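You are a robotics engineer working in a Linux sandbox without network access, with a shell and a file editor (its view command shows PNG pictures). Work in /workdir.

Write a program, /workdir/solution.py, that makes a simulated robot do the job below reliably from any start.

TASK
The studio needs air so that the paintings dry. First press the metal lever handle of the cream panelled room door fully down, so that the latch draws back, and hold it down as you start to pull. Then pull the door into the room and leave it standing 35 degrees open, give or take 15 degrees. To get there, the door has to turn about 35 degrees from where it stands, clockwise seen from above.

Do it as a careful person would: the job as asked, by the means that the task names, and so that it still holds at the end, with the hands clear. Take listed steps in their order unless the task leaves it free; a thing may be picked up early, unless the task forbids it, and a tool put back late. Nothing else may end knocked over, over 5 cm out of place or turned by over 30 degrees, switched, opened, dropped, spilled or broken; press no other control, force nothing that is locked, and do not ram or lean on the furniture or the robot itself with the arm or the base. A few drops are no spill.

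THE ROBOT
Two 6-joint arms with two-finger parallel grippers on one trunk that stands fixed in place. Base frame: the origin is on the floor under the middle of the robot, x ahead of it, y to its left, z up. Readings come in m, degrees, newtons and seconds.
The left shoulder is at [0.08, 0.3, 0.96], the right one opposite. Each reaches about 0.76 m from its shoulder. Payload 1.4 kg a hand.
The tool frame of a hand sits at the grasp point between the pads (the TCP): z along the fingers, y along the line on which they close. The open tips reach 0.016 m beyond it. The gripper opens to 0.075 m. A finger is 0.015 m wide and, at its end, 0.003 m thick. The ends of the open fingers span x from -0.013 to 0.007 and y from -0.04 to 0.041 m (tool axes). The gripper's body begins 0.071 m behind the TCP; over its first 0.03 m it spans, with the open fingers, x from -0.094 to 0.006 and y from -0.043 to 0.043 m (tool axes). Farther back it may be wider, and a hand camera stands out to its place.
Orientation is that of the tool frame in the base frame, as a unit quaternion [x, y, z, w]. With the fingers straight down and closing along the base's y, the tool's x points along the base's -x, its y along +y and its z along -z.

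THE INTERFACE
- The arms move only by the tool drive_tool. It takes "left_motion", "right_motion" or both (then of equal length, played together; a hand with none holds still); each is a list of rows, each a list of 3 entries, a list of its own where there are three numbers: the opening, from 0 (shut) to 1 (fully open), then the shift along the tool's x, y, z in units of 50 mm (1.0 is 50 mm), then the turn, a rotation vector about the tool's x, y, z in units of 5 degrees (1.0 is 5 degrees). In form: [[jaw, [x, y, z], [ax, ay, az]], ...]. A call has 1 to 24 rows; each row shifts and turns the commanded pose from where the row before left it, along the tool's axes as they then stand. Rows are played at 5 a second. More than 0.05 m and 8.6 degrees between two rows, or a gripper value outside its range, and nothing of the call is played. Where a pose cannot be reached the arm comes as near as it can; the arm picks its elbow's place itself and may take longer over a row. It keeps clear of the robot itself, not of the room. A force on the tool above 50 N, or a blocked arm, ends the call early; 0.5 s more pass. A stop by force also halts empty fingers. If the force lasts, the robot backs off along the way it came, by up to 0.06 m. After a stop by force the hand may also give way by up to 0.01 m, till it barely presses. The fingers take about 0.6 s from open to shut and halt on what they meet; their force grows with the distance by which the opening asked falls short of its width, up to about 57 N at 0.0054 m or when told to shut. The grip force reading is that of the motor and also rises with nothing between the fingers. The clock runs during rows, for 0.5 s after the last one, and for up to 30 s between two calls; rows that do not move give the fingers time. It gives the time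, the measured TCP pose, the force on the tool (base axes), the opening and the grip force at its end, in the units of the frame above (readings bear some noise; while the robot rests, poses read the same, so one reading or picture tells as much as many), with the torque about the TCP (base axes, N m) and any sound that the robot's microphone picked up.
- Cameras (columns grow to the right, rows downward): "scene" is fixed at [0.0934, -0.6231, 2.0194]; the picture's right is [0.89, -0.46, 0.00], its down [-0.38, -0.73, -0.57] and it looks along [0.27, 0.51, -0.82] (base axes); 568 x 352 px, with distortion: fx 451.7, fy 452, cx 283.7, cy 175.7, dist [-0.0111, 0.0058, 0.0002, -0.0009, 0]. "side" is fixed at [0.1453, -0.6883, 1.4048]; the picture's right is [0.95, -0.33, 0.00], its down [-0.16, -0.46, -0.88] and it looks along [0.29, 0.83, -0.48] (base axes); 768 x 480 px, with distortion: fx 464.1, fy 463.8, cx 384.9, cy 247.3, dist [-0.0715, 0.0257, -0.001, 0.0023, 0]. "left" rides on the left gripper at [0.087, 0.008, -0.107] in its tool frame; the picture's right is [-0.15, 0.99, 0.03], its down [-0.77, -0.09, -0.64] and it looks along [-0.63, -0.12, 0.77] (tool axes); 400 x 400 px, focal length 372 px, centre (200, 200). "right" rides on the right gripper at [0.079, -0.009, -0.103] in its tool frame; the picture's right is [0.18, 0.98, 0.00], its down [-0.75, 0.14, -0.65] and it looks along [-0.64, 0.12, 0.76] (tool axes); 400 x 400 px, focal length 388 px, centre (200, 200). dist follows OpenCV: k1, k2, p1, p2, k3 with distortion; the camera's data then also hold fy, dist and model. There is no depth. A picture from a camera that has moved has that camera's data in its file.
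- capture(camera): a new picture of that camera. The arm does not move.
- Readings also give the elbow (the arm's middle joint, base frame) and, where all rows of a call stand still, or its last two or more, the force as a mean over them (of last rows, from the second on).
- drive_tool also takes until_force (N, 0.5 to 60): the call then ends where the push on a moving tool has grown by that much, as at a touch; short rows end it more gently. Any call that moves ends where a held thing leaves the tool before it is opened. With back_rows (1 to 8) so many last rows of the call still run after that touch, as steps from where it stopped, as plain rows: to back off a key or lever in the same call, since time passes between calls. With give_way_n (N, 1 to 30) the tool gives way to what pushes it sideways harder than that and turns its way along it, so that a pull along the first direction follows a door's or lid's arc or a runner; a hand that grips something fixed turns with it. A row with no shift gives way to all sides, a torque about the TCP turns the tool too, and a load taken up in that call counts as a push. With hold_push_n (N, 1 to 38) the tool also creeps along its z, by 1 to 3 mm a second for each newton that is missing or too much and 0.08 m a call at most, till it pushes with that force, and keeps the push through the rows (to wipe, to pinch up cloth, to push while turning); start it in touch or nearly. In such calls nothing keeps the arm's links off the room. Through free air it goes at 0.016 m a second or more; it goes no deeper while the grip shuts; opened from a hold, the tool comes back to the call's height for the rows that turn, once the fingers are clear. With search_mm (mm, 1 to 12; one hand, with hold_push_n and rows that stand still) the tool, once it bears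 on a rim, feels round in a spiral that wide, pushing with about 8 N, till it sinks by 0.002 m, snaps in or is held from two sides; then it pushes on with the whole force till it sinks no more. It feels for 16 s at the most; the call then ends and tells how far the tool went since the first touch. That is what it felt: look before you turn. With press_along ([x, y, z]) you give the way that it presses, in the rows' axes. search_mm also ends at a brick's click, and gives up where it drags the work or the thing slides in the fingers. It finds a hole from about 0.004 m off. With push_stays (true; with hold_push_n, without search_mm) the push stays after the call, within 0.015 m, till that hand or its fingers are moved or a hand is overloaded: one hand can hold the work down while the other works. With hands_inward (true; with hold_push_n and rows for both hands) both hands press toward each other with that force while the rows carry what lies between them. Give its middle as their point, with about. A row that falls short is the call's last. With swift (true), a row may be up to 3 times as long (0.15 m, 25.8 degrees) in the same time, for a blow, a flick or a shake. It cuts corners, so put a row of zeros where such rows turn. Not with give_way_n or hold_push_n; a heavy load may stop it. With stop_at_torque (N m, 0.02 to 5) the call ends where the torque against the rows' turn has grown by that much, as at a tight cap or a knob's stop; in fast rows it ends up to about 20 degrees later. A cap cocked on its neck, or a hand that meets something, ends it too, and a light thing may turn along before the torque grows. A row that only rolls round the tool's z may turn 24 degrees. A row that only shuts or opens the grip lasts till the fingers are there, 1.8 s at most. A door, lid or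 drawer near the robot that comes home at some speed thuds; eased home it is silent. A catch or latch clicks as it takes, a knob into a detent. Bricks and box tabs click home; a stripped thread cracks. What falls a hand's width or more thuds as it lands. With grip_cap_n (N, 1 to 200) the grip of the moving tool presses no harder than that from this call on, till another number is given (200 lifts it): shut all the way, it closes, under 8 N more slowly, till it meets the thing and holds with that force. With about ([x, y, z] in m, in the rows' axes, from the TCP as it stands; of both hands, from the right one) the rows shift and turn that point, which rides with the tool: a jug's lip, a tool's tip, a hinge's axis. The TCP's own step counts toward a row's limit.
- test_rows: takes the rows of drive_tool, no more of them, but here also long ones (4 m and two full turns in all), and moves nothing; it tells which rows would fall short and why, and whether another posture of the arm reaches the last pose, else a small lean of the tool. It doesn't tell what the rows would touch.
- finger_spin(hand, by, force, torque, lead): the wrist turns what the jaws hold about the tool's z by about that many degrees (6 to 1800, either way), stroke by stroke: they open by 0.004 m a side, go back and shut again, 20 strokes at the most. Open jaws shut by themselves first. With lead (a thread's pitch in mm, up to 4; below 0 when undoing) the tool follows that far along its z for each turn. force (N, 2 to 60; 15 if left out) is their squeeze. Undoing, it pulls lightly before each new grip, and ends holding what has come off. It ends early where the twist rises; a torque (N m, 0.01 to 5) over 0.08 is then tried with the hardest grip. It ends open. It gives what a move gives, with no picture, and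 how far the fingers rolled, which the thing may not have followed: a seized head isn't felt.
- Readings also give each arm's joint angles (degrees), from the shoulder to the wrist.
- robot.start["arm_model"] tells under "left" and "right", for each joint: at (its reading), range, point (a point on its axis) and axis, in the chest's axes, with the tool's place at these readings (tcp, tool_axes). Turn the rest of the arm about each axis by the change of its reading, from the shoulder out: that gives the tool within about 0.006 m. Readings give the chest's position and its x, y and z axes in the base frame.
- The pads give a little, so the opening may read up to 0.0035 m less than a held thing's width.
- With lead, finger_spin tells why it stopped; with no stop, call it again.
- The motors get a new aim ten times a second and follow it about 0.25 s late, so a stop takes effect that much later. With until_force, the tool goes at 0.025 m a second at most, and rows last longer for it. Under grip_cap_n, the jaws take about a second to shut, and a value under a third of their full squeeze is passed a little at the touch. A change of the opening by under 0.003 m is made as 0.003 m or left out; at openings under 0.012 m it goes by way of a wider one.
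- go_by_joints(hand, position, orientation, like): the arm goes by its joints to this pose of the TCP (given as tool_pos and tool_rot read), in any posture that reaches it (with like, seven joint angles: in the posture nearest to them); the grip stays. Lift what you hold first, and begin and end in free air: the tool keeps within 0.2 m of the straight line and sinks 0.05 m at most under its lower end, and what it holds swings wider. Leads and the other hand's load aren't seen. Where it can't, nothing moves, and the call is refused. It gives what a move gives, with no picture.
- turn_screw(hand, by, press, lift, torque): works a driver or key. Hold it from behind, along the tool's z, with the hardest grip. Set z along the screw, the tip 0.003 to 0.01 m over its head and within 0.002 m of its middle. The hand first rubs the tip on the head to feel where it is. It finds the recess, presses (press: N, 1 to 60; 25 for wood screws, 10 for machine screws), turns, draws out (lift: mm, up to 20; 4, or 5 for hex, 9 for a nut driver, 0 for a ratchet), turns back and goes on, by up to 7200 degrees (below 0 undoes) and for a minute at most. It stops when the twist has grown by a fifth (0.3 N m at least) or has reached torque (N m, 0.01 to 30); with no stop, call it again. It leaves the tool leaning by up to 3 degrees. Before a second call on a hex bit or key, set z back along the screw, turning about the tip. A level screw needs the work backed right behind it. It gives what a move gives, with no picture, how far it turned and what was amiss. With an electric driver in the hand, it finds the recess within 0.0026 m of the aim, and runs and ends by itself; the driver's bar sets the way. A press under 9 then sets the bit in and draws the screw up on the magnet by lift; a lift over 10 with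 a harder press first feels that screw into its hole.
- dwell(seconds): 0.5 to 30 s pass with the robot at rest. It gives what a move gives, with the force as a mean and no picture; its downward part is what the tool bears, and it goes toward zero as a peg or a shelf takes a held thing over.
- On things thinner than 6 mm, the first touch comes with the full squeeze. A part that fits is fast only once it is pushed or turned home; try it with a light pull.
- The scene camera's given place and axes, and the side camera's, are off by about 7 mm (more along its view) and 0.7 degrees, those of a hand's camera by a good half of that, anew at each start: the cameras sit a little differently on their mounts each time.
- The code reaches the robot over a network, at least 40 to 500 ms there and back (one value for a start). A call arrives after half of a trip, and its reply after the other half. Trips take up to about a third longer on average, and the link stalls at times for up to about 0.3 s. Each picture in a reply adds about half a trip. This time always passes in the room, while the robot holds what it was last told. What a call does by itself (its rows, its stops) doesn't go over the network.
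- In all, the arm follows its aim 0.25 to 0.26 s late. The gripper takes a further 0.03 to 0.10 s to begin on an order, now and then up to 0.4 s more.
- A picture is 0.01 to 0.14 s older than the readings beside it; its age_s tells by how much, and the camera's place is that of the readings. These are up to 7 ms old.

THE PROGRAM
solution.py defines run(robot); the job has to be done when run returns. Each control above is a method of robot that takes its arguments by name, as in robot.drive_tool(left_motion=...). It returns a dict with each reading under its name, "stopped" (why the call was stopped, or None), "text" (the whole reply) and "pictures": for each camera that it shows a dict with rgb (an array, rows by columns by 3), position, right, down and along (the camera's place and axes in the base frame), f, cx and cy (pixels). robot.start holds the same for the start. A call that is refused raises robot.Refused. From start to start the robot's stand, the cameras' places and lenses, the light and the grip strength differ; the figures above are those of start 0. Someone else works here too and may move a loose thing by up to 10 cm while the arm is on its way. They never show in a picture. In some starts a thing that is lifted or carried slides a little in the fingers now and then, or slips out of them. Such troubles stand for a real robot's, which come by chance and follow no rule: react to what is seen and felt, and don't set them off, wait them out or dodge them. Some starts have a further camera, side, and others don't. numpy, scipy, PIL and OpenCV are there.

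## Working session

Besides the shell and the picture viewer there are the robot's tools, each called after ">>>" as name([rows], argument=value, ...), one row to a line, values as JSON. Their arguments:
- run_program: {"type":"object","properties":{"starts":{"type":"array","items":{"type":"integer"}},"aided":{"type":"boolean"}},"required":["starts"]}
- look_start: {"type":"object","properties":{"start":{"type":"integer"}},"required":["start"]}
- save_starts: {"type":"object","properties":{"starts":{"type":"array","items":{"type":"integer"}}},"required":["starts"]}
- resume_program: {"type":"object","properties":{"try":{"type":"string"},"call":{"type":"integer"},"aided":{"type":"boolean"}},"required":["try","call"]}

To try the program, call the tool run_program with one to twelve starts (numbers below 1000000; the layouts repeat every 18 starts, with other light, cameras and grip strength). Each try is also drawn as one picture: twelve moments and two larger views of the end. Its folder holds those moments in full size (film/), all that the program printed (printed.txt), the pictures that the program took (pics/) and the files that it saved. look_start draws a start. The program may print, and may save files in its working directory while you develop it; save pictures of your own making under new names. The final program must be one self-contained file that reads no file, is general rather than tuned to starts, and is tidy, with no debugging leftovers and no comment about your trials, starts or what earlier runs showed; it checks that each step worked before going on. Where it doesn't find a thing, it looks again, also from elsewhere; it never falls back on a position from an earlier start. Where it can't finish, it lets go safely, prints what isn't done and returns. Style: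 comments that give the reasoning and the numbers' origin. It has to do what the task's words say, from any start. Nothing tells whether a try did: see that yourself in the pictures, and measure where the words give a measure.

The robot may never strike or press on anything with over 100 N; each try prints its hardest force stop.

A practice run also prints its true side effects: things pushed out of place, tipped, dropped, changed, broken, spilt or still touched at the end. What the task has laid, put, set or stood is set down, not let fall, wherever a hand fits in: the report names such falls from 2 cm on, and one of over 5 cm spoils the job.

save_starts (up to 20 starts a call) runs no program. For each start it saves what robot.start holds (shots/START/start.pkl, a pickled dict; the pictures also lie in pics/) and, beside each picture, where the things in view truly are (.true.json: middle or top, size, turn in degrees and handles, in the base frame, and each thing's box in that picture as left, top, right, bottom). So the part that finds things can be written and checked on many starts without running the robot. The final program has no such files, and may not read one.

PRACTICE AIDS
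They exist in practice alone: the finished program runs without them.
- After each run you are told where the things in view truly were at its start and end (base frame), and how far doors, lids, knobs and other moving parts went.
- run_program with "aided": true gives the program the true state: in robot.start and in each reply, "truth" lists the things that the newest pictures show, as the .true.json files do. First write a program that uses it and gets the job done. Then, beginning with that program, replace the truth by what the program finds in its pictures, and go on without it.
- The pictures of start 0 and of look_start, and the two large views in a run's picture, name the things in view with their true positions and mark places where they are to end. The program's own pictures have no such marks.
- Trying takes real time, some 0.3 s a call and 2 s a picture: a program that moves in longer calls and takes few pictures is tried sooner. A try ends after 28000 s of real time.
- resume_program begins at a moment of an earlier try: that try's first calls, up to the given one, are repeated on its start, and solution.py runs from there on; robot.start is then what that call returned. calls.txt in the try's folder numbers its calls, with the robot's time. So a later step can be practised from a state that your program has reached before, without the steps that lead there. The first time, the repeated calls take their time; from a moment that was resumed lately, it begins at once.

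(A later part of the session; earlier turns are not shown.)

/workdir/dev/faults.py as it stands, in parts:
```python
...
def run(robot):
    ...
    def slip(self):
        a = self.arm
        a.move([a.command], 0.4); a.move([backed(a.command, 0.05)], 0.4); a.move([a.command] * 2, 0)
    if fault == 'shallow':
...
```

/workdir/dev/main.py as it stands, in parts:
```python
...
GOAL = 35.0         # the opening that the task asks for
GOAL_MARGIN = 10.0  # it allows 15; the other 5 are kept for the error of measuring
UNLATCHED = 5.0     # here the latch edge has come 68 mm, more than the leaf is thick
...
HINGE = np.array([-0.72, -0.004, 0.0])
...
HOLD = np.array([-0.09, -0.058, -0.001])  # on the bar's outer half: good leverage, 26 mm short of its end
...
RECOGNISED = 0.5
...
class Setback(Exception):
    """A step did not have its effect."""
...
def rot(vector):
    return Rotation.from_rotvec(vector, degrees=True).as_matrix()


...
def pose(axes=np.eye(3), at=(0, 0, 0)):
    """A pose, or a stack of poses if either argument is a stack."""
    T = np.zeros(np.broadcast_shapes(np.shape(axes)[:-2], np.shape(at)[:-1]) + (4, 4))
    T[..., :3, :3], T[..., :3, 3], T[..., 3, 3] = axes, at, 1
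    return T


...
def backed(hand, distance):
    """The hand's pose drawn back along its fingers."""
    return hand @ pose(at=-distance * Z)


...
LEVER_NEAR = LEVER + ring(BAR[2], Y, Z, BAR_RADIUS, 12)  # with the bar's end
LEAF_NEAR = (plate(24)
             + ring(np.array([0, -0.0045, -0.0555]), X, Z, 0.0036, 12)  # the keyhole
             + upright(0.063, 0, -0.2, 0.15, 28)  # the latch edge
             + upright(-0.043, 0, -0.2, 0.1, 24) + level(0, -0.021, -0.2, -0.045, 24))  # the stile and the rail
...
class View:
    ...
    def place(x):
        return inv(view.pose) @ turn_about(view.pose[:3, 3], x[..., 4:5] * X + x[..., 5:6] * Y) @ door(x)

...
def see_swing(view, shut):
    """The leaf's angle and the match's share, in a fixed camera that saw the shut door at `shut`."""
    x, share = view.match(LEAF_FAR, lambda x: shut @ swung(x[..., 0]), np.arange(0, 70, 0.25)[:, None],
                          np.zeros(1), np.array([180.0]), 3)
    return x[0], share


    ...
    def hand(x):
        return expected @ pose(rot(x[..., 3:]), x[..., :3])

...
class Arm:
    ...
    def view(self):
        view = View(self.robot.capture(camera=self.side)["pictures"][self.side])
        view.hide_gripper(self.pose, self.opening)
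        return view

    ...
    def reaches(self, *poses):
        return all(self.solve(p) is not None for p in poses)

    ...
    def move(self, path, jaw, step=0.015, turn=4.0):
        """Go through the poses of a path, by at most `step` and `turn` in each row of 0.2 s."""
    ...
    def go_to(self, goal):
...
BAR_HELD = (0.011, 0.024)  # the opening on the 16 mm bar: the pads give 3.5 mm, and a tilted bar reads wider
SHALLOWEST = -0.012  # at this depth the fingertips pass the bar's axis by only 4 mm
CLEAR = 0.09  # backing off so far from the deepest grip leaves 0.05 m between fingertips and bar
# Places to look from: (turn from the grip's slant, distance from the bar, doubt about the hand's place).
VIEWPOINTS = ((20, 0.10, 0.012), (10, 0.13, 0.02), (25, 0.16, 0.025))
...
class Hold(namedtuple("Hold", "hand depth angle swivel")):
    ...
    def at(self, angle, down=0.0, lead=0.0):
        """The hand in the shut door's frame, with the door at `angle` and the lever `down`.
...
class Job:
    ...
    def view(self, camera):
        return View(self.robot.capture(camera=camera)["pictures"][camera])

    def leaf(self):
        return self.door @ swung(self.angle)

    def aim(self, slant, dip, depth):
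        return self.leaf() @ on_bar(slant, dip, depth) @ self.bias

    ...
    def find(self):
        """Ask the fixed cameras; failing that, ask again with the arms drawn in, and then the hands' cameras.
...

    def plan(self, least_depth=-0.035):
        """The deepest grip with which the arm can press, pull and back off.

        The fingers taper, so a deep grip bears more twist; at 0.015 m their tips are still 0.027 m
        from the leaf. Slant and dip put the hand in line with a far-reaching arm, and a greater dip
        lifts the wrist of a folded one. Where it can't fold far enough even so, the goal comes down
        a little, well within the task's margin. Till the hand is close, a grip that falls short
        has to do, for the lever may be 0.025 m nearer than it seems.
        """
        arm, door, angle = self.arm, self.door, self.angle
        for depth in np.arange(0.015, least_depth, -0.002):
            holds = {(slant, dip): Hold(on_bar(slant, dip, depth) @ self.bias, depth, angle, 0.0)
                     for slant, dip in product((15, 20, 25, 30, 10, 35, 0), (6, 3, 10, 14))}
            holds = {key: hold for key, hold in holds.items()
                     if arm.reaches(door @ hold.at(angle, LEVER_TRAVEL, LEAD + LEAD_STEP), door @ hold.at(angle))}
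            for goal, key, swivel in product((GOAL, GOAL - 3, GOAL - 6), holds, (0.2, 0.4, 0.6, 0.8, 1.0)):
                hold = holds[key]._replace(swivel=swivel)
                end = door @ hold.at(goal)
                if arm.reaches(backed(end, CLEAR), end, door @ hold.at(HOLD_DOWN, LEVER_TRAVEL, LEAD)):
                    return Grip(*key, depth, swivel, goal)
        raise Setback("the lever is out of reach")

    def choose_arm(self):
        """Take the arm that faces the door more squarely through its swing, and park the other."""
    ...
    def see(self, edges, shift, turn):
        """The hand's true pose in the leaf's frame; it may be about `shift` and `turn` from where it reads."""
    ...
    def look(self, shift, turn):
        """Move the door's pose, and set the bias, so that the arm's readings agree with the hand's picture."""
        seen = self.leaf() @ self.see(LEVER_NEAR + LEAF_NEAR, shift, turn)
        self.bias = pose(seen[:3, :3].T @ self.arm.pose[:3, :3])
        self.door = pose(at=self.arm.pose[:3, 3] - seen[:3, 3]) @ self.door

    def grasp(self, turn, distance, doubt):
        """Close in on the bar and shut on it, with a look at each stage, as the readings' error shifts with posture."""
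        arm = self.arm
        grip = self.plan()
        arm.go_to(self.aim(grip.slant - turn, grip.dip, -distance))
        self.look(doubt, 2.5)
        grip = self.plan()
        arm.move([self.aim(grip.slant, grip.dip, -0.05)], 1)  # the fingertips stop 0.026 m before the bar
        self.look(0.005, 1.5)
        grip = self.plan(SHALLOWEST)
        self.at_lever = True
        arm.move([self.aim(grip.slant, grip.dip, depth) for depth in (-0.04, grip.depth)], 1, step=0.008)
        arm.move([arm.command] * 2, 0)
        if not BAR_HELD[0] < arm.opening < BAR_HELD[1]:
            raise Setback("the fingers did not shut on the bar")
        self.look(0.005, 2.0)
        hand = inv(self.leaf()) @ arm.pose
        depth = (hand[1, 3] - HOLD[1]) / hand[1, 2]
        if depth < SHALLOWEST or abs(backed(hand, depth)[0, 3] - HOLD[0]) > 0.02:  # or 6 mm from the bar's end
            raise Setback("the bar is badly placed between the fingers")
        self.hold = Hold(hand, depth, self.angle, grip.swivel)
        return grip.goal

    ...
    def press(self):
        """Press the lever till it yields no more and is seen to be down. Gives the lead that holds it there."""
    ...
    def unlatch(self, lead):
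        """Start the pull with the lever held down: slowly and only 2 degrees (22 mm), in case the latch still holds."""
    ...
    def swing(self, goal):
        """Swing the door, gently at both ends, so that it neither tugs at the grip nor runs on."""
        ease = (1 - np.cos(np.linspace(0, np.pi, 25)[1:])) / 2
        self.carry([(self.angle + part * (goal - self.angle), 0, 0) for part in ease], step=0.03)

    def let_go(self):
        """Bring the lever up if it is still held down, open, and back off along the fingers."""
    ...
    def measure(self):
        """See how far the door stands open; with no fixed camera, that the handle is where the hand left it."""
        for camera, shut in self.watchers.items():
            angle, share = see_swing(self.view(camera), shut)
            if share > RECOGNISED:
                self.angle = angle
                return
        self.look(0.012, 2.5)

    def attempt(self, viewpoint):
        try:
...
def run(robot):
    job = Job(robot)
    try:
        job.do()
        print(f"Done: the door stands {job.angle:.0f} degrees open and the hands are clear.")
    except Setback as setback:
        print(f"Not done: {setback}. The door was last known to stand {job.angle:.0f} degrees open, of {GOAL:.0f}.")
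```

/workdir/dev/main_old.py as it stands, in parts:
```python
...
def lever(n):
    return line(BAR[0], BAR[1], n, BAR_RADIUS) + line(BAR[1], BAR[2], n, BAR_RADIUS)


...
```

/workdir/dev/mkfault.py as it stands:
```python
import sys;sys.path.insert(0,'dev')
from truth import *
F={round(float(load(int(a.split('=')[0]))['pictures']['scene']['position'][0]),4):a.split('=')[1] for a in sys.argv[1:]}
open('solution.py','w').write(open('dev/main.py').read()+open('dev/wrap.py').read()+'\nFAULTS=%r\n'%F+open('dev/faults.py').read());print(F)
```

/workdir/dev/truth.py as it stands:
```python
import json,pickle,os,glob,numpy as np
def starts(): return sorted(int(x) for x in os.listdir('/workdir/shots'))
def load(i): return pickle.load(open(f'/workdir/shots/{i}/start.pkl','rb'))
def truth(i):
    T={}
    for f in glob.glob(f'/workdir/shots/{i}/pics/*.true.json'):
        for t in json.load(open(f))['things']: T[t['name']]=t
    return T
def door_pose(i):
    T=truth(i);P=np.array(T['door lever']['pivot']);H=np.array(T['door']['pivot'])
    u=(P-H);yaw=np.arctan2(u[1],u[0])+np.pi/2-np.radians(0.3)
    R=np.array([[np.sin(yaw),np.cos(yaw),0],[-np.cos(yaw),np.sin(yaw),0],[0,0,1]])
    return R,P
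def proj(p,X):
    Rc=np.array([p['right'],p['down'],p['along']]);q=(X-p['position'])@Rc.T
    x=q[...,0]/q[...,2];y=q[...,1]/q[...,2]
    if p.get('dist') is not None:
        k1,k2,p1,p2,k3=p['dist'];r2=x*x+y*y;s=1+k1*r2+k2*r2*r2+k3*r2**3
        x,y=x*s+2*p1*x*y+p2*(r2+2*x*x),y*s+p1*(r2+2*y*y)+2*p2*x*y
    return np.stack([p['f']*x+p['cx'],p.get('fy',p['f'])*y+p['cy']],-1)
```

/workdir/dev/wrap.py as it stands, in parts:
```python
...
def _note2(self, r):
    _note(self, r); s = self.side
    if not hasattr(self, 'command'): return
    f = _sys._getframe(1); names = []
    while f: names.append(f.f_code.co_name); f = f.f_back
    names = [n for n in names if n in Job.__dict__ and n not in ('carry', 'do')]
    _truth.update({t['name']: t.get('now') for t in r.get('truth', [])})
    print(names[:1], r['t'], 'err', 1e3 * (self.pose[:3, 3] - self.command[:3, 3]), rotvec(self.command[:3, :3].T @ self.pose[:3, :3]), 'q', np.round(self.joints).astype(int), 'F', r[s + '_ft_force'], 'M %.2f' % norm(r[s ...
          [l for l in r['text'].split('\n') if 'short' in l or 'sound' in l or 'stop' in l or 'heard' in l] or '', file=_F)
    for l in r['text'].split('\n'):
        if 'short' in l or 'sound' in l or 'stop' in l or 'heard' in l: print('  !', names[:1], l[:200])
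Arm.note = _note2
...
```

```bash
cd /workdir && python - <<'E'
s=open('dev/main.py').read()
def rep(a,b):
    global s
    assert s.count(a)==1,(s.count(a),a)
    s=s.replace(a,b)
rep("def plan(self, least_depth=-0.035):","def plan(self):")
rep("np.arange(0.015, least_depth, -0.002)","np.arange(0.015, -0.035, -0.002)")
rep('''a little, well within the task's margin. Till the hand is close, a grip that falls short
        has to do, for the lever may be 0.025 m nearer than it seems.''','''a little, well within the task's margin. A grip that seems to fall short is still worth a
        closer look, for cameras and readings may be off by 0.025 m.''')
rep("SHALLOWEST = -0.012  # at this depth the fingertips pass the bar's axis by only 4 mm\n","")
a=s.index("        grip = self.plan()\n        arm.go_to");b=s.index("        arm.move([arm.command] * 2, 0)")
s=s[:a]+'''        grip = self.plan()
        arm.go_to(self.aim(grip.slant - turn, grip.dip, -distance))
        self.look(doubt, 2.5)
        grip = self.plan()
        arm.move([self.aim(grip.slant, grip.dip, -0.05)], 1)  # the fingertips stop 0.026 m before the bar
        self.at_lever = True
        for _ in range(2):  # once to get round the bar, once to correct
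            self.look(0.007, 1.5)
            grip = self.plan()
            arm.move([self.aim(grip.slant, grip.dip, grip.depth)], 1, step=0.008)
'''+s[b:]
rep('''        if depth < SHALLOWEST or abs(backed(hand, depth)[0, 3] - HOLD[0]) > 0.02:  # or 6 mm from the bar's end
''','''        # The bar's axis has to lie 6 mm within the fingertips, and the grip as far within the bar's end.
        if depth < -0.01 or abs(backed(hand, depth)[0, 3] - HOLD[0]) > 0.02:
''')
open('dev/main.py','w').write(s)
f=open('dev/faults.py').read()
f=f.replace("a.move([a.command], 0.4); a.move([backed(a.command, 0.05)], 0.4); a.move([a.command] * 2, 0)","c = a.command; a.move([self.door @ self.hold.at(self.angle, 10 * self.pressing)], 0); a.move([a.command], 1); a.move([backed(a.command, 0.05), backed(c, .05)], 1); a.move([a.command] * 2, 0)")
open('dev/faults.py','w').write(f)
w=open('dev/wrap.py').read()
w=w.replace("        if 'short' in l or 'sound' in l or 'stop' in l or 'heard' in l: print","        if 'short' in l or 'sound' in l or 'stopped' in l or 'heard' in l: print")
open('dev/wrap.py','w').write(w)
E
python dev/mkfault.py 2=slip3 7=slip3 21=blindslip 14=x 1=x 34=x
```

```text
{0.1483: 'slip3', 0.2422: 'slip3', 0.3955: 'blindslip', 0.472: 'x', 0.2902: 'x', 0.1355: 'x'}
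```

>>> run_program(starts=[2,7,21,14,1,34], aided=true)

```text
start 2: the program ran to its end; ended at 110 s after 44 calls; force stops 0; side effects: none; picture: runs/010_start2/film.png
truly, at the start (base frame, m): door lever middle [0.788, 0.085, 1.021], turned to -0.0 degrees (shut 0.0, open 40.0); door middle [0.577, 0.282, 0.999], turned to 0.0 degrees (shut 0.0, open 100.0)
truly, at the end (base frame, m): door lever middle [0.439, -0.128, 1.021], turned to -0.0 degrees (shut 0.0, open 40.0); door middle [0.379, 0.154, 0.999], turned to 34.9 degrees (shut 0.0, open 100.0)
truly, parts that move: door lever turns from 0 (shut) to 40 (open) degrees: -0 at the start, -0 to 40 on the way, -0 at the end; door turns from 0 (shut) to 100 (open) degrees: 0 at the start, 0 to 34.9 on the way, 34.9 at the end
FAULT slip3
  find: share 0.73 [ 809.7   35.4 1010.9] [-43.8]
  find: share 0.68 [ 808.3   47.8 1021.2] [-42.7]
  plan right [15.0, 6.0, 0.015, 0.6, 35.0] 0.1s
  plan right [15.0, 6.0, 0.015, 0.6, 35.0] 0.1s
  see: tcp [ -69.3 -154.8   -7.5] vs expected [ -7.9 -19.9   6. ] [ 1.1 -0.9 -0.7] share 0.74
  plan right [15.0, 6.0, 0.015, 0.6, 35.0] 0.1s
  see: tcp [-102.1 -107.6  -13.9] vs expected [ 1.  -3.6 -1.3] [-0.1  0.2 -1. ] share 0.72
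  plan right [15.0, 6.0, 0.015, 0.6, 35.0] 0.1s
  see: tcp [-80.5 -45.1   6.8] vs expected [-3.   1.3  1.9] [0.  1.2 0.5] share 0.71
  plan right [15.0, 6.0, 0.015, 0.6, 35.0] 0.1s
  see: tcp [-85.6 -39.8  -3.8] vs expected [1.1 0.2 3. ] [ 0.9 -0.3 -0.1] share 0.76
  state [ 0. 40. 12.] felt lever 40.8 door -0.0 true [40.0, 0.2] o 0.0146
  state [ 0. 40. 18.] felt lever 41.2 door -0.1 true [40.0, 0.1] o 0.0163
  see: tcp [-60.9 -35.  -58.5] vs expected [-4.4 -0.8  6.6] [ 0.9 -0.6  0.2] share 0.79
  SEEN lever 41.3 true [40.0, 0.1]
  state [ 2. 40. 18.] felt lever 41.5 door 1.7 true [40.0, 2.0] o 0.0167
  ! ['unlatch'] heard: thud
Setback: the bar slipped out of the fingers.
  swing: 1.8 share 0.72
  plan right [15.0, 6.0, 0.015, 0.6, 35.0] 0.1s
  see: tcp [-106.1 -188.7    6.5] vs expected [ 3.   2.4 -4.6] [-0.6 -0.2  0.3] share 0.76
  plan right [15.0, 6.0, 0.015, 0.6, 35.0] 0.1s
  see: tcp [ -98.8 -109.7    7.1] vs expected [-3.8 -1.9 -0. ] [-0.3  0.4 -0.5] share 0.7
  plan right [15.0, 6.0, 0.015, 0.6, 35.0] 0.1s
  see: tcp [-84.8 -46.4   4.2] vs expected [ 0.6 -0.5  0.5] [-0.1  0.4  0.3] share 0.71
  plan right [15.0, 6.0, 0.015, 0.6, 35.0] 0.1s
  see: tcp [-82.5 -45.8  -3.4] vs expected [-0.8 -0.   0.8] [ 0.6  0.2 -0.3] share 0.68
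  state [ 1.8 40.  12. ] felt lever 40.9 door 1.8 true [40.0, 1.8] o 0.0153
  state [ 1.8 40.  18. ] felt lever 41.3 door 1.7 true [40.0, 1.8] o 0.017
  see: tcp [-58.6 -39.  -55.6] vs expected [-3.5  0.   8.2] [ 1.6 -1.6  0.3] share 0.77
  SEEN lever 41.0 true [40.0, 1.8]
  state [ 3.8 40.  18. ] felt lever 41.7 door 3.5 true [40.0, 3.5] o 0.0173
  state [10. 40. 18.] felt lever 43.2 door 9.6 true [40.0, 9.7] o 0.0173
  ! ['ease_up'] heard: thud
  state [10.  0.  0.] felt lever 1.0 door 9.8 true [-0.0, 9.9] o 0.0146
  state [35.  0.  0.] felt lever 1.3 door 34.8 true [-0.0, 34.9] o 0.0146
  swing: 34.9 share 0.63
Done: the door stands 35 degrees open and the hands are clear.

start 7: the program ran to its end; ended at 113 s after 44 calls; force stops 0; side effects: none; picture: runs/010_start7/film.png
truly, at the start (base frame, m): door lever middle [0.837, -0.035, 1.023], turned to -0.0 degrees (shut 0.0, open 40.0); door middle [0.816, 0.253, 1.002], turned to 0.0 degrees (shut 0.0, open 100.0)
truly, at the end (base frame, m): door lever middle [0.438, 0.044, 1.023], turned to -0.0 degrees (shut 0.0, open 40.0); door middle [0.585, 0.293, 1.002], turned to 34.7 degrees (shut 0.0, open 100.0)
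truly, parts that move: door lever turns from 0 (shut) to 40 (open) degrees: -0 at the start, -0 to 40 on the way, -0 at the end; door turns from 0 (shut) to 100 (open) degrees: 0 at the start, 0 to 34.7 on the way, 34.7 at the end
FAULT slip3
  find: share 0.73 [ 828.3  -68.2 1021.7] [-85.4]
  find: share 0.69 [ 825.6  -77.1 1017.9] [-85.8]
  plan left [30.0, 6.0, 0.007, 0.4, 35.0] 0.8s
  plan left [30.0, 6.0, 0.007, 0.4, 35.0] 0.8s
  see: tcp [-117.5 -154.5    9.2] vs expected [ 9.3 -0.5  1.2] [-1.   0.9 -1.9] share 0.71
  plan left [30.0, 6.0, 0.005, 0.4, 35.0] 1.0s
  see: tcp [-111.6 -104.6    9.7] vs expected [-2.  -1.2  1.1] [-0.1 -0.1  0.1] share 0.69
  plan left [30.0, 6.0, 0.007, 0.4, 35.0] 0.8s
  see: tcp [-86.2 -54.4   7.8] vs expected [ 0.4  0.4 -0.3] [0.1 0.5 0.4] share 0.63
  plan left [30.0, 6.0, 0.007, 0.4, 35.0] 0.8s
  see: tcp [-84.7 -52.1   0.4] vs expected [0.5 0.6 1.3] [ 0.6 -0.4  0. ] share 0.76
  state [ 0. 40. 12.] felt lever 39.9 door 0.0 true [39.3, 0.0] o 0.0161
  state [ 0. 40. 18.] felt lever 39.9 door -0.1 true [40.0, 0.1] o 0.0177
  see: tcp [-61.4 -47.9 -52.4] vs expected [-1.6 -1.   6.4] [ 0.1 -1.3  0.2] share 0.75
  SEEN lever 40.5 true [40.0, 0.1]
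  state [ 2. 40. 18.] felt lever 41.7 door 2.1 true [40.0, 2.2] o 0.0178
  ! ['unlatch'] heard: thud
Setback: the bar slipped out of the fingers.
  swing: 2.1 share 0.74
  plan left [15.0, 6.0, 0.015, 0.2, 35.0] 0.1s
  see: tcp [-102.3 -187.4   -0.5] vs expected [-0.3 -0.5 -1.8] [-0.5  0.4 -0.6] share 0.71
  plan left [15.0, 3.0, 0.015, 0.2, 35.0] 0.1s
  see: tcp [-103.1 -108.     6.7] vs expected [0.3 0.1 0.4] [ 0.  -0.7  0.1] share 0.68
  plan left [15.0, 3.0, 0.015, 0.2, 35.0] 0.1s
  see: tcp [-85.5 -46.7   5.3] vs expected [-1.3 -0.  -2.1] [-0.3  1.8  0.7] share 0.62
  plan left [15.0, 3.0, 0.015, 0.2, 35.0] 0.1s
  see: tcp [-84.6 -39.8  -0.9] vs expected [ 1.5 -0.1  3.9] [ 0.8 -2.2 -0.2] share 0.78
  state [ 2.1 40.  12. ] felt lever 39.6 door 2.1 true [40.0, 2.2] o 0.0145
  state [ 2.1 40.  18. ] felt lever 40.1 door 2.0 true [40.0, 2.1] o 0.0163
  see: tcp [-60.1 -34.6 -52.4] vs expected [-3.9 -0.8  7. ] [ 1.2 -0.5  0.5] share 0.76
  SEEN lever 39.9 true [40.0, 2.1]
  state [ 4.1 40.  18. ] felt lever 40.4 door 3.8 true [40.0, 3.9] o 0.0166
  state [10. 40. 18.] felt lever 41.3 door 9.7 true [40.0, 9.8] o 0.0168
  state [10.  0.  0.] felt lever 0.9 door 9.9 true [-0.0, 9.9] o 0.0141
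  state [35.  0.  0.] felt lever 1.6 door 34.9 true [-0.0, 34.7] o 0.0143
  swing: 34.5 share 0.73
Done: the door stands 35 degrees open and the hands are clear.

start 21: the program ran to its end; ended at 93 s after 47 calls; force stops 0; side effects: none; picture: runs/010_start21/film.png
truly, at the start (base frame, m): door lever middle [0.793, 0.007, 1.027], turned to -0.0 degrees (shut 0.0, open 40.0); door middle [0.602, 0.224, 1.006], turned to 0.0 degrees (shut 0.0, open 100.0)
truly, at the end (base frame, m): door lever middle [0.491, -0.158, 1.027], turned to -0.0 degrees (shut 0.0, open 40.0); door middle [0.431, 0.124, 1.006], turned to 29.2 degrees (shut 0.0, open 100.0)
truly, parts that move: door lever turns from 0 (shut) to 40 (open) degrees: -0 at the start, -0 to 40 on the way, -0 at the end; door turns from 0 (shut) to 100 (open) degrees: 0 at the start, 0 to 29.2 on the way, 29.2 at the end
FAULT blindslip
  find: share 0.22 [ 824.   -48.4 1021.3] [-51.5]
  find: share 0.72 [ 816.4  -38.9 1023.2] [-50.4]
  plan right [15.0, 6.0, 0.015, 0.6, 35.0] 0.1s
  plan right [15.0, 6.0, 0.015, 0.6, 35.0] 0.1s
  see: tcp [ -86.7 -160.2   18.6] vs expected [ 2.1  5.9 -2.1] [-1.2 -1.5 -2.8] share 0.75
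  plan right [15.0, 6.0, 0.015, 0.6, 35.0] 0.1s
  see: tcp [ -97.5 -109.6    7.2] vs expected [-4.7 -1.1  0.4] [-0.8  0.5  0.4] share 0.7
  plan right [15.0, 6.0, 0.015, 0.6, 35.0] 0.1s
  see: tcp [-81.8 -47.1   2.7] vs expected [-3.6 -1.5 -0.3] [-0.3  1.   0.7] share 0.65
  plan right [15.0, 6.0, 0.015, 0.8, 35.0] 0.1s
  see: tcp [-84.5 -44.   -0.8] vs expected [0.2 0.5 1.7] [ 0.8  0.2 -0.3] share 0.74
  state [ 0. 40. 12.] felt lever 40.9 door 0.1 true [40.0, 0.3] o 0.0144
  state [ 0. 40. 18.] felt lever 41.0 door 0.1 true [40.0, 0.2] o 0.0148
  see: tcp [-62.3 -37.  -54.8] vs expected [-1.1  1.3  7.4] [ 1.8 -3.7  0.1] share 0.79
  SEEN lever 40.2 true [40.0, 0.2]
  state [ 2. 40. 18.] felt lever 41.6 door 1.7 true [40.0, 1.9] o 0.0151
  state [10. 40. 18.] felt lever 44.0 door 9.4 true [40.0, 9.5] o 0.0151
  ! ['ease_up'] heard: thud
  state [10.  0.  0.] felt lever 1.5 door 9.8 true [0.3, 9.7] o 0.014
  state [18.  0.  0.] felt lever 1.5 door 17.4 true [-0.0, 17.2] o 0.014
Setback: the bar slipped out of the fingers.
  see: tcp [ -88.8 -173.2   29.1] vs expected [  4.8   4.9 -44.9] [ 1.8 -1.1  1.7] share 0.6
  plan right [10.0, 6.0, 0.015, 1.0, 35.0] 0.2s
  see: tcp [-114.4 -201.2    9.4] vs expected [ 25.7  -4.4 -14.4] [-1.7 -4.8 -0.8] share 0.66
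  plan right [15.0, 6.0, 0.015, 0.6, 35.0] 0.1s
  see: tcp [ -90.8 -107.6    0.9] vs expected [-9.9 -2.9  4.1] [-0.1 -0.2  0.5] share 0.65
  plan right [15.0, 6.0, 0.015, 0.8, 35.0] 0.1s
  see: tcp [-81.5 -47.   -0.9] vs expected [-5.8 -1.5 -0. ] [-0.5  1.3  0.2] share 0.65
  plan right [15.0, 6.0, 0.015, 0.8, 35.0] 0.1s
  see: tcp [-82.3 -43.5  -1.1] vs expected [-2.9 -0.6  1.7] [-0.2 -0.3  0.2] share 0.65
  state [35.  0.  0.] felt lever -0.1 door 34.3 true [-0.0, 29.2] o 0.014
  see: tcp [-119.4 -139.2   13.7] vs expected [30.4  0.8 -4.6] [ 0.2 -0.1  0.3] share 0.7
Done: the door stands 34 degrees open and the hands are clear.

start 14: the program ran to its end; ended at 66 s after 22 calls; force stops 0; side effects: none; picture: runs/010_start14/film.png
truly, at the start (base frame, m): door lever middle [0.779, 0.126, 1.021], turned to -0.0 degrees (shut 0.0, open 40.0); door middle [0.561, 0.315, 1.0], turned to 0.0 degrees (shut 0.0, open 100.0)
truly, at the end (base frame, m): door lever middle [0.432, -0.103, 1.021], turned to -0.0 degrees (shut 0.0, open 40.0); door middle [0.364, 0.178, 1.0], turned to 35.5 degrees (shut 0.0, open 100.0)
truly, parts that move: door lever turns from 0 (shut) to 40 (open) degrees: -0 at the start, -0 to 40 on the way, -0 at the end; door turns from 0 (shut) to 100 (open) degrees: 0 at the start, 0 to 35.5 on the way, 35.5 at the end
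FAULT x
  find: share 0.63 [ 785.9   83.7 1018.2] [-39.9]
  find: share 0.59 [ 794.7   80.1 1022.4] [-40.7]
  plan right [15.0, 6.0, 0.015, 0.6, 35.0] 0.1s
  plan right [15.0, 6.0, 0.015, 0.6, 35.0] 0.1s
  see: tcp [ -93.5 -175.2   28.5] vs expected [ 12.9  17.4 -16.1] [-1.4  0.4 -2.2] share 0.7
  plan right [25.0, 6.0, 0.015, 0.8, 35.0] 0.2s
  see: tcp [-105.  -113.2   11.4] vs expected [-7.5 -1.1 -4.8] [-2.   2.5  1.6] share 0.72
  plan right [20.0, 3.0, 0.009, 0.8, 35.0] 0.6s
  see: tcp [-84.6 -41.8  -3.6] vs expected [-0.4 -9.3  8.9] [-0.4  0.9  0. ] share 0.63
  plan right [15.0, 3.0, 0.015, 0.6, 35.0] 0.2s
  see: tcp [-86.3 -41.4   2. ] vs expected [-0.2 -0.8  1.9] [ 0.3 -0.2 -0.5] share 0.75
  state [ 0. 40. 12.] felt lever 41.2 door 0.0 true [40.0, 0.5] o 0.0146
  state [ 0. 40. 18.] felt lever 41.2 door 0.0 true [40.0, 0.6] o 0.0148
  see: tcp [-62.8 -35.7 -49.7] vs expected [-5.5  3.   7.3] [ 0.  -3.4  0.7] share 0.71
  SEEN lever 39.0 true [40.0, 0.6]
  state [ 2. 40. 18.] felt lever 44.4 door 2.0 true [40.0, 2.9] o 0.0148
  state [10. 40. 18.] felt lever 47.5 door 9.7 true [40.0, 10.7] o 0.0151
  ! ['ease_up'] heard: thud
  state [10.  0.  0.] felt lever 5.3 door 9.8 true [-0.0, 10.7] o 0.0143
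  state [35.  0.  0.] felt lever 5.5 door 34.7 true [-0.0, 35.5] o 0.0143
  swing: 35.6 share 0.73
Done: the door stands 36 degrees open and the hands are clear.

start 1: the program ran to its end; ended at 67 s after 22 calls; force stops 0; side effects: none; picture: runs/010_start1/film.png
truly, at the start (base frame, m): door lever middle [0.828, 0.073, 1.014], turned to -0.0 degrees (shut 0.0, open 40.0); door middle [0.632, 0.286, 0.992], turned to 0.0 degrees (shut 0.0, open 100.0)
truly, at the end (base frame, m): door lever middle [0.477, -0.111, 1.014], turned to -0.0 degrees (shut 0.0, open 40.0); door middle [0.433, 0.174, 0.992], turned to 33.8 degrees (shut 0.0, open 100.0)
truly, parts that move: door lever turns from 0 (shut) to 40 (open) degrees: -0 at the start, -0 to 40 on the way, -0 at the end; door turns from 0 (shut) to 100 (open) degrees: 0 at the start, 0 to 33.8 on the way, 33.8 at the end
FAULT x
  find: share 0.72 [ 854.2   23.2 1018.5] [-47.6]
  find: share 0.65 [ 838.9   38.3 1015.6] [-47.1]
  plan right [20.0, 3.0, -0.003, 0.8, 35.0] 1.7s
  plan right [20.0, 3.0, -0.003, 0.8, 35.0] 1.6s
  see: tcp [ -71.7 -143.7   -6.5] vs expected [-14.6 -14.7  17.6] [ 2.6 -2.1  1.7] share 0.76
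  plan right [20.0, 3.0, 0.015, 0.8, 35.0] 0.2s
  see: tcp [-105.6 -108.1  -15.3] vs expected [-0.8 -2.8 -1.6] [ 0.4  0.6 -1.4] share 0.67
  plan right [20.0, 3.0, 0.015, 0.8, 35.0] 0.2s
  see: tcp [-86.6 -53.4   2. ] vs expected [-6.2 -6.2 -6.7] [1.  0.  0.7] share 0.7
  plan right [20.0, 3.0, 0.007, 0.8, 35.0] 0.7s
  see: tcp [-83.7 -52.6  -0.8] vs expected [-3.4 -1.3  0.4] [ 0.3  0.1 -0.3] share 0.73
  state [ 0. 40. 12.] felt lever 40.3 door 0.0 true [40.0, 0.0] o 0.016
  state [ 0. 40. 18.] felt lever 40.7 door 0.0 true [40.0, 0.0] o 0.0177
  see: tcp [-62.8 -45.9 -56.2] vs expected [ 0.4 -0.8  7.3] [ 1.8  1.9 -0.1] share 0.69
  SEEN lever 41.1 true [40.0, 0.0]
  state [ 2. 40. 18.] felt lever 46.3 door 2.1 true [40.0, 1.2] o 0.018
  state [10. 40. 18.] felt lever 47.6 door 9.8 true [40.0, 8.9] o 0.0189
  state [10.  0.  0.] felt lever 5.5 door 10.0 true [-0.0, 9.1] o 0.0153
  state [35.  0.  0.] felt lever 6.3 door 34.5 true [0.3, 33.8] o 0.0155
  swing: 33.8 share 0.72
Done: the door stands 34 degrees open and the hands are clear.

start 34: the program ran to its end; ended at 70 s after 22 calls; force stops 0; side effects: none; picture: runs/010_start34/film.png
truly, at the start (base frame, m): door lever middle [0.818, 0.091, 1.029], turned to -0.0 degrees (shut 0.0, open 40.0); door middle [0.615, 0.296, 1.007], turned to 0.0 degrees (shut 0.0, open 100.0)
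truly, at the end (base frame, m): door lever middle [0.467, -0.108, 1.029], turned to -0.0 degrees (shut 0.0, open 40.0); door middle [0.415, 0.176, 1.007], turned to 34.5 degrees (shut 0.0, open 100.0)
truly, parts that move: door lever turns from 0 (shut) to 40 (open) degrees: -0 at the start, -0 to 40 on the way, -0 at the end; door turns from 0 (shut) to 100 (open) degrees: 0 at the start, 0 to 34.5 on the way, 34.5 at the end
FAULT x
  find: share 0.72 [ 840.2   49.  1018.9] [-45.3]
  find: share 0.65 [ 827.7   56.4 1026.3] [-44.6]
  plan right [20.0, 3.0, -0.001, 0.8, 35.0] 1.4s
  plan right [20.0, 3.0, -0.001, 0.8, 35.0] 1.4s
  see: tcp [ -83.2 -164.4   -5.4] vs expected [ -4.  -11.6  -3.3] [-0.   1.2  3.6] share 0.72
  plan right [20.0, 3.0, -0.003, 0.8, 35.0] 1.6s
  see: tcp [-105.3 -106.3    7. ] vs expected [-0.3 -0.8  1.5] [-0.3  1.2  0. ] share 0.68
  plan right [25.0, 3.0, -0.001, 1.0, 35.0] 1.4s
  see: tcp [-89.8 -58.    0.8] vs expected [ 1.8 -0.6  1. ] [-0.1  0.1  0.3] share 0.63
  plan right [20.0, 3.0, -0.001, 0.8, 35.0] 1.3s
  see: tcp [-94.7 -57.6  -2.6] vs expected [1.9 0.2 0.2] [ 0.4  0.6 -0.4] share 0.71
  state [ 0. 40. 12.] felt lever 38.6 door -0.1 true [40.0, 0.1] o 0.0158
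  state [ 0. 40. 18.] felt lever 38.7 door -0.1 true [40.0, 0.1] o 0.0168
  see: tcp [-69.8 -50.8 -60.9] vs expected [-1.4 -2.   8.1] [ 0.6 -2.5  0.8] share 0.75
  SEEN lever 39.6 true [40.0, 0.1]
  state [ 2. 40. 18.] felt lever 39.3 door 1.8 true [40.0, 2.0] o 0.0172
  state [10. 40. 18.] felt lever 41.4 door 9.7 true [40.0, 9.7] o 0.0178
  state [10.  0.  0.] felt lever 2.5 door 10.0 true [1.4, 10.0] o 0.0158
  state [35.  0.  0.] felt lever 2.6 door 34.7 true [-0.0, 34.4] o 0.0158
  swing: 34.5 share 0.62
Done: the door stands 34 degrees open and the hands are clear.
```

```bash
cd /workdir && python - <<'E'
s=open('dev/main.py').read()
def rep(a,b):
    global s
    assert s.count(a)==1,(s.count(a),a)
    s=s.replace(a,b)
rep('''"""See how far the door stands open; with no fixed camera, that the handle is where the hand left it."""''','''"""See how far the door stands open: in a fixed camera, or else by the leaf's distance from the hand."""''')
rep('''                return
        self.look(0.012, 2.5)
''','''                return
        nearer = self.see(LEVER_NEAR + LEAF_NEAR, 0.02, 2.5)[1, 3] - (inv(self.leaf()) @ self.arm.pose)[1, 3]
        self.angle += np.degrees(nearer / (HOLD[0] - HINGE[0]))
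''')
open('dev/main.py','w').write(s)
E
sed -n '/^# -* the job/,$p' dev/main.py; awk 'length>120{print FILENAME": "FNR": "length}' dev/main.py; python -m pyflakes dev/main.py 2>&1 | head
```

```text
# ---------------------------------------------------------------- the job

# The soft arm presses only as far as its command leads it. The lead is a roll of the hand, which
# gives about 0.1 N m a degree through the grip, together with a drop.
LEAD = 12.0  # for a spring of about 12 N at the bar
LEAD_STEP = 6.0
LEAD_MOST = 42.0  # for the stiffest lever, 32 N, although the jaws then yield a little
DROP = 0.0015  # for each degree of lead: the way that HOLD goes in a degree of the lever

BAR_HELD = (0.011, 0.024)  # the opening on the 16 mm bar: the pads give 3.5 mm, and a tilted bar reads wider
CLEAR = 0.09  # backing off so far from the deepest grip leaves 0.05 m between fingertips and bar
# Places to look from: (turn from the grip's slant, distance from the bar, doubt about the hand's place).
VIEWPOINTS = ((20, 0.10, 0.012), (10, 0.13, 0.02), (25, 0.16, 0.025))

Grip = namedtuple("Grip", "slant dip depth swivel goal")


class Hold(namedtuple("Hold", "hand depth angle swivel")):
    """The hand shut on the bar: its pose in the leaf's frame and its depth, as taken with the door at `angle`."""

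    def at(self, angle, down=0.0, lead=0.0):
        """The hand in the shut door's frame, with the door at `angle` and the lever `down`.

        The hand need not turn with the door: the round bar swivels between the pads, by `swivel`
        degrees for each of the door's, which keeps the wrist in range as the arm folds.
        """
        swivel = turn_about(-self.depth * Z, self.swivel * (angle - self.angle) * Y)
        return swung(angle) @ pose(rot(-down * Y), -DROP * lead * Z) @ self.hand @ swivel @ pose(rot(-lead * Z))

    def angles(self, hand):
        """The door's angle and the lever's, from the held point's place about hinge and spindle.

        The hand's roll would not do for the lever, as it goes on growing when the jaws yield.
        """
        x, y, z = backed(hand, self.depth)[:3, 3] - HINGE
        _, y0, z0 = backed(self.hand, self.depth)[:3, 3] - HINGE
        along = np.sqrt(x * x + y * y - y0 * y0)
        return np.degrees([np.arctan2(y0, along) - np.arctan2(y, x), np.arctan2(z0 - z, -HINGE[0] - along)])


class Job:
    def __init__(self, robot):
        self.robot = robot
        self.arms = [Arm(robot, "right"), Arm(robot, "left")]
        self.arm = None  # the one that works
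        self.door = None  # the shut door's pose; once the hand has looked, in that arm's readings
        self.bias = np.eye(4)  # the turn from the hand as it truly is to the hand as it reads
        self.watchers = {}  # the shut door's pose in each fixed camera that has found it
        self.angle = self.down = 0.0  # how far the door is open and the lever pressed
        self.at_lever = False  # whether the fingers may be round the bar
        self.pressing = False  # whether they hold it down
        self.hold = None

    def view(self, camera):
        return View(self.robot.capture(camera=camera)["pictures"][camera])

    def leaf(self):
        return self.door @ swung(self.angle)

    def aim(self, slant, dip, depth):
        return self.leaf() @ on_bar(slant, dip, depth) @ self.bias

    def search(self, views, edges, tilt):
        """Take the door's pose from the best of the views. Gives its pose in each camera that shows it."""
        found, best = {}, 0
        for camera, view in views.items():
            share, door, in_camera = find_door(view, edges, tilt)
            if share > RECOGNISED:
                found[camera] = in_camera
                if share > best:
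                    best, self.door = share, door
        return found

    def find(self):
        """Ask the fixed cameras; failing that, ask again with the arms drawn in, and then the hands' cameras.

        A fixed camera is off by 0.7 degrees in all, or 0.4 about one axis; a hand by about 3.
        """
        pictures = self.robot.start["pictures"]
        fixed = [camera for camera in ("scene", "side") if camera in pictures]
        self.watchers = self.search({c: View(pictures[c]) for c in fixed}, LEAF_FAR + FRAME_FAR, 0.4)
        if self.door is None:
            for arm in self.arms:
                arm.swing_to(Arm.LOOKOUT)
            self.watchers = self.search({c: self.view(c) for c in fixed}, LEAF_FAR + FRAME_FAR, 0.4)
        if self.door is None:
            self.search({arm.side: arm.view() for arm in self.arms}, LEVER_NEAR + LEAF_NEAR + FRAME_NEAR, 3.0)
        if self.door is None:
            raise Setback("no camera finds the door")

    def plan(self):
        """The deepest grip with which the arm can press, pull and back off.

        The fingers taper, so a deep grip bears more twist; at 0.015 m their tips are still 0.027 m
        from the leaf. Slant and dip put the hand in line with a far-reaching arm, and a greater dip
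        lifts the wrist of a folded one. Where it can't fold far enough even so, the goal comes down
        a little, well within the task's margin. A grip that seems to fall short is still worth a
        closer look, for cameras and readings may be off by 0.025 m.
        """
        arm, door, angle = self.arm, self.door, self.angle
        for depth in np.arange(0.015, -0.035, -0.002):
            holds = {(slant, dip): Hold(on_bar(slant, dip, depth) @ self.bias, depth, angle, 0.0)
                     for slant, dip in product((15, 20, 25, 30, 10, 35, 0), (6, 3, 10, 14))}
            holds = {key: hold for key, hold in holds.items()
                     if arm.reaches(door @ hold.at(angle, LEVER_TRAVEL, LEAD + LEAD_STEP), door @ hold.at(angle))}
            for goal, key, swivel in product((GOAL, GOAL - 3, GOAL - 6), holds, (0.2, 0.4, 0.6, 0.8, 1.0)):
                hold = holds[key]._replace(swivel=swivel)
                end = door @ hold.at(goal)
                if arm.reaches(backed(end, CLEAR), end, door @ hold.at(HOLD_DOWN, LEVER_TRAVEL, LEAD)):
                    return Grip(*key, depth, swivel, goal)
        raise Setback("the lever is out of reach")

    def choose_arm(self):
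        """Take the arm that faces the door more squarely through its swing, and park the other."""
        def skew(arm):
            lines = [HOLD - (inv(self.door @ swung(a)) @ np.r_[arm.points[0], 1])[:3] for a in (0.0, GOAL)]
            return max(abs(np.arctan2(x, y)) for x, y, _ in lines)

        self.arm, other = sorted(self.arms, key=skew)
        try:
            self.plan()
        except Setback:
            self.arm, other = other, self.arm
            self.plan()
        other.swing_to(Arm.TUCKED, Arm.PARKED)

    def see(self, edges, shift, turn):
        """The hand's true pose in the leaf's frame; it may be about `shift` and `turn` from where it reads."""
        arm = self.arm
        if self.angle < 1:  # the frame is of use only while the leaf is in it
            edges = edges + FRAME_NEAR
        hand, share = see_hand(arm.view(), arm.pose, inv(self.leaf()) @ arm.pose @ inv(self.bias), edges,
                               np.repeat([shift, turn], 3))
        if share < RECOGNISED:
            raise Setback("the hand's camera does not find the handle")
        return hand

    def look(self, shift, turn):
        """Move the door's pose, and set the bias, so that the arm's readings agree with the hand's picture."""
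        seen = self.leaf() @ self.see(LEVER_NEAR + LEAF_NEAR, shift, turn)
        self.bias = pose(seen[:3, :3].T @ self.arm.pose[:3, :3])
        self.door = pose(at=self.arm.pose[:3, 3] - seen[:3, 3]) @ self.door

    def grasp(self, turn, distance, doubt):
        """Close in on the bar and shut on it, with a look at each stage, as the readings' error shifts with posture."""
        arm = self.arm
        grip = self.plan()
        arm.go_to(self.aim(grip.slant - turn, grip.dip, -distance))
        self.look(doubt, 2.5)
        grip = self.plan()
        arm.move([self.aim(grip.slant, grip.dip, -0.05)], 1)  # the fingertips stop 0.026 m before the bar
        self.at_lever = True
        for _ in range(2):  # once to get round the bar, once to correct
            self.look(0.007, 1.5)
            grip = self.plan()
            arm.move([self.aim(grip.slant, grip.dip, grip.depth)], 1, step=0.008)
        arm.move([arm.command] * 2, 0)
        if not BAR_HELD[0] < arm.opening < BAR_HELD[1]:
            raise Setback("the fingers did not shut on the bar")
        self.look(0.005, 2.0)
        hand = inv(self.leaf()) @ arm.pose
        depth = (hand[1, 3] - HOLD[1]) / hand[1, 2]
        # The bar's axis has to lie 6 mm within the fingertips, and the grip as far within the bar's end.
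        if depth < -0.01 or abs(backed(hand, depth)[0, 3] - HOLD[0]) > 0.02:
            raise Setback("the bar is badly placed between the fingers")
        self.hold = Hold(hand, depth, self.angle, grip.swivel)
        return grip.goal

    def carry(self, states, step=0.015):
        """Take the held bar through states (door's angle, lever's angle, lead), and feel where it has got to."""
        arm = self.arm
        try:
            arm.move([self.door @ self.hold.at(*state) for state in states], 0, step=step, turn=5)
        finally:
            self.angle, self.down = self.hold.angles(inv(self.door) @ arm.pose)
        if arm.opening < BAR_HELD[0]:
            raise Setback("the bar slipped out of the fingers")

    def press(self):
        """Press the lever till it yields no more and is seen to be down. Gives the lead that holds it there."""
        angle = self.hold.angle
        self.pressing = True
        self.carry(np.linspace((angle, 0, 0), (angle, LEVER_TRAVEL, LEAD), 17)[1:])
        for lead in np.arange(LEAD + LEAD_STEP, LEAD_MOST + 1, LEAD_STEP):
            before = self.down
            self.carry([(angle, LEVER_TRAVEL, lead)])
            if self.down - before < LEAD_STEP / 4:  # a lever that is still free follows about half of a step
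                # Friction can stall the arm too, and play shifts the readings. The picture is good to 3 mm, or 2 degrees.
                _, down = self.hold.angles(swung(self.angle) @ self.see(LEAF_NEAR, 0.005, 2.5) @ self.bias)
                if down > LEVER_TRAVEL - 2:
                    return lead
        raise Setback("the lever did not go down to its stop")

    def unlatch(self, lead):
        """Start the pull with the lever held down: slowly and only 2 degrees (22 mm), in case the latch still holds."""
        angle = self.hold.angle
        self.carry([(angle + 1, LEVER_TRAVEL, lead), (angle + 2, LEVER_TRAVEL, lead)], step=0.004)
        if self.angle < angle + 0.7:  # 8 mm, well beyond the play of a latch
            raise Setback("the door does not follow the pull")
        self.carry([(a, LEVER_TRAVEL, lead) for a in np.linspace(angle + 3, HOLD_DOWN, 8)])
        if self.angle < UNLATCHED:
            raise Setback("the door did not come clear of its frame")
        self.ease_up(HOLD_DOWN, LEVER_TRAVEL, lead)

    def ease_up(self, angle, down, lead):
        """Let the lever rise, ever more slowly, so that it does not knock on its rest."""
        self.carry([(angle, part * down, part * lead) for part in np.linspace(1, 0, 49)[1:] ** 2])
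        self.pressing = False

    def swing(self, goal):
        """Swing the door, gently at both ends, so that it neither tugs at the grip nor runs on."""
        ease = (1 - np.cos(np.linspace(0, np.pi, 25)[1:])) / 2
        self.carry([(self.angle + part * (goal - self.angle), 0, 0) for part in ease], step=0.03)

    def let_go(self):
        """Bring the lever up if it is still held down, open, and back off along the fingers."""
        arm = self.arm
        if not self.at_lever:
            return
        try:
            if self.pressing and arm.opening > BAR_HELD[0]:
                self.ease_up(self.angle, self.down, 0)
        finally:
            self.pressing = False
            arm.move([arm.command] * 2, 1)
            if arm.opening < 2 * BAR_HELD[1]:
                raise Setback("the fingers did not open")
            arm.move([backed(arm.command, CLEAR)], 1, step=0.01)
            self.at_lever = False

    def measure(self):
        """See how far the door stands open: in a fixed camera, or else by the leaf's distance from the hand."""
        for camera, shut in self.watchers.items():
            angle, share = see_swing(self.view(camera), shut)
            if share > RECOGNISED:
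                self.angle = angle
                return
        nearer = self.see(LEVER_NEAR + LEAF_NEAR, 0.02, 2.5)[1, 3] - (inv(self.leaf()) @ self.arm.pose)[1, 3]
        self.angle += np.degrees(nearer / (HOLD[0] - HINGE[0]))

    def attempt(self, viewpoint):
        try:
            goal = self.grasp(*viewpoint)
            if self.angle < UNLATCHED:
                self.unlatch(self.press())
            self.swing(goal)
        except Setback as setback:
            print(f"Setback: {setback}.")
        self.let_go()
        self.measure()

    def do(self):
        self.find()
        self.choose_arm()
        for viewpoint in 2 * VIEWPOINTS:
            try:
                self.attempt(viewpoint)
            except Setback as setback:
                print(f"Setback: {setback}.")
                self.let_go()
            else:
                if abs(self.angle - GOAL) <= GOAL_MARGIN:
                    return
        raise Setback("every attempt had a setback")


def run(robot):
    job = Job(robot)
    try:
        job.do()
        print(f"Done: the door stands {job.angle:.0f} degrees open and the hands are clear.")
    except Setback as setback:
        print(f"Not done: {setback}. The door was last known to stand {job.angle:.0f} degrees open, of {GOAL:.0f}.")
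dev/main.py: 627: 122
python3.13: No module named pyflakes
```

```bash
cd /workdir && python - <<'E'
s=open('dev/main.py').read()
def rep(a,b):
    global s
    assert s.count(a)==1,(s.count(a),a)
    s=s.replace(a,b)
rep('''                # Friction can stall the arm too, and play shifts the readings. The picture is good to 3 mm, or 2 degrees.
''','''                # Friction can stall the arm too, and the joints' play shifts the readings, so the
                # picture decides. It is good to 3 mm, which is 2 degrees of the lever.
''')
a=s.index("    def measure(self):");b=s.index("def run(robot):")
s=s[:a]+'''    def measure(self):
        """See how far the door stands open: in a fixed camera, or else by the leaf's distance from the hand.

        Gives whether it was seen.
        """
        for camera, shut in self.watchers.items():
            angle, share = see_swing(self.view(camera), shut)
            if share > RECOGNISED:
                self.angle = angle
                return True
        try:
            nearer = self.see(LEVER_NEAR + LEAF_NEAR, 0.02, 2.5)[1, 3] - (inv(self.leaf()) @ self.arm.pose)[1, 3]
        except Setback:
            return False
        self.angle += np.degrees(nearer / (HOLD[0] - HINGE[0]))
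        return True

    def do(self):
        """The whole job. After a setback the hand lets go and begins anew, from another place to look from."""
        self.find()
        self.choose_arm()
        for viewpoint in 2 * VIEWPOINTS:
            try:
                goal = self.grasp(*viewpoint)
                if self.angle < UNLATCHED:
                    self.unlatch(self.press())
                self.swing(goal)
                self.let_go()
            except Setback as setback:
                print(f"Setback: {setback}.")
                self.let_go()
            if self.measure() and abs(self.angle - GOAL) <= GOAL_MARGIN:
                return
        raise Setback("the door was not seen to stand open as asked")


'''+s[b:]
rep('''    except Setback as setback:
        print(f"Not done''','''    except (Setback, robot.Refused) as setback:
        print(f"Not done''')
rep('''        """Close in on the bar and shut on it, with a look at each stage, as the readings' error shifts with posture."""
''','''        """Close in on the bar and shut on it. Gives the angle to which the door can be swung with this grip.

        The readings' error shifts with the posture, by some millimetres and a degree or two from
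        one stage to the next, so the hand looks at each of them.
        """
''')
rep('''# Places to look from: (turn from the grip's slant, distance from the bar, doubt about the hand's place).
''','''# Places to look from: a turn from the grip's slant, which brings the plate to the picture's middle,
# the distance from the bar, and the doubt about the hand's place. The first doubt is a fixed camera's
# error and the arm's together; the later looks stand farther back and search more widely.
''')
rep('''"""Let the lever rise, ever more slowly, so that it does not knock on its rest."""''','''"""Let the lever rise over 10 s, ever more slowly, rather than have it spring back."""''')
rep('''"""Swing the door, gently at both ends,''','''"""Swing the door in one call of 24 rows, gently at both ends,''')
open('dev/main.py','w').write(s)
E
awk 'length>120{print FILENAME": "FNR": "length}' dev/main.py; cp dev/main.py solution.py
cat > dev/t_yaw.py <<'E'
import sys,time;sys.path.insert(0,'dev')
from truth import *
import main as S
class R: pass
r=R();r.start=load(0)
for yaw in (-30,-45,-60,-70,-80,-90,-105,-120):
    o=[]
    for x,y in ((.62,0),(.68,0),(.72,.1),(.72,-.1),(.75,0),(.7,.2),(.7,-.2)):
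        j=S.Job(r)
        for a in j.arms: a.swing_to=lambda *a:None
        Rr=S.rot(yaw*S.Z);j.door=S.pose(Rr,np.array([x,y,1.02])-Rr@S.HOLD)
        try:
            j.choose_arm();g=j.plan();o.append('%s %d/%d/%d/%d v%s'%(j.arm.side[0],g.slant,g.dip,round(g.depth*1e3),g.goal,''.join(str(int(j.arm.reaches(j.aim(g.slant-t,g.dip,-d)))) for t,d,_ in S.VIEWPOINTS)))
        except S.Setback: o.append('NONE')
    print(yaw,*['%-20s'%a for a in o],flush=True)
E
OMP_NUM_THREADS=1 timeout 560 python dev/t_yaw.py
```

```text
dev/main.py: 657: 122
-30 r 15/10/15/32 v000   r 15/6/15/35 v000    r 30/6/-9/35 v111    r 25/10/15/35 v000   r 35/10/5/35 v110    NONE                 NONE                
-45 r 30/14/15/32 v111   r 15/6/15/35 v110    r 20/3/1/35 v111     r 15/10/15/35 v010   r 25/6/15/35 v111    NONE                 r 25/6/15/32 v010   
-60 r 0/6/15/32 v110     r 0/6/15/35 v110     l 30/6/15/35 v000    r 15/10/15/35 v111   r 15/6/15/35 v111    l 30/10/15/35 v010   r 15/10/15/32 v110  
-70 l 35/14/15/32 v010   l 30/6/15/35 v000    l 15/14/15/35 v000   r 0/6/15/35 v110     l 35/10/-3/35 v110   l 30/14/15/35 v110   r 15/14/15/32 v111  
-80 l 35/14/15/35 v110   l 15/10/15/35 v000   l 15/6/15/35 v010    l 35/10/-21/35 v110  l 35/10/9/35 v111    l 15/10/15/32 v110   r 0/6/15/32 v110    
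-90 l 15/10/15/32 v010   l 15/6/15/35 v010    l 15/10/15/35 v110   l 35/10/-9/35 v111   l 30/6/15/35 v111    l 15/6/15/32 v111    NONE                
-105 l 10/14/15/32 v110   l 15/6/15/35 v111    l 0/6/15/35 v110     l 20/3/-1/35 v111    l 15/6/15/35 v111    l 0/14/15/29 v111    NONE                
-120 l 0/6/15/29 v110     l 0/10/15/32 v111    NONE                 l 15/3/3/29 v111     l 0/6/15/32 v111     NONE                 NONE                
```

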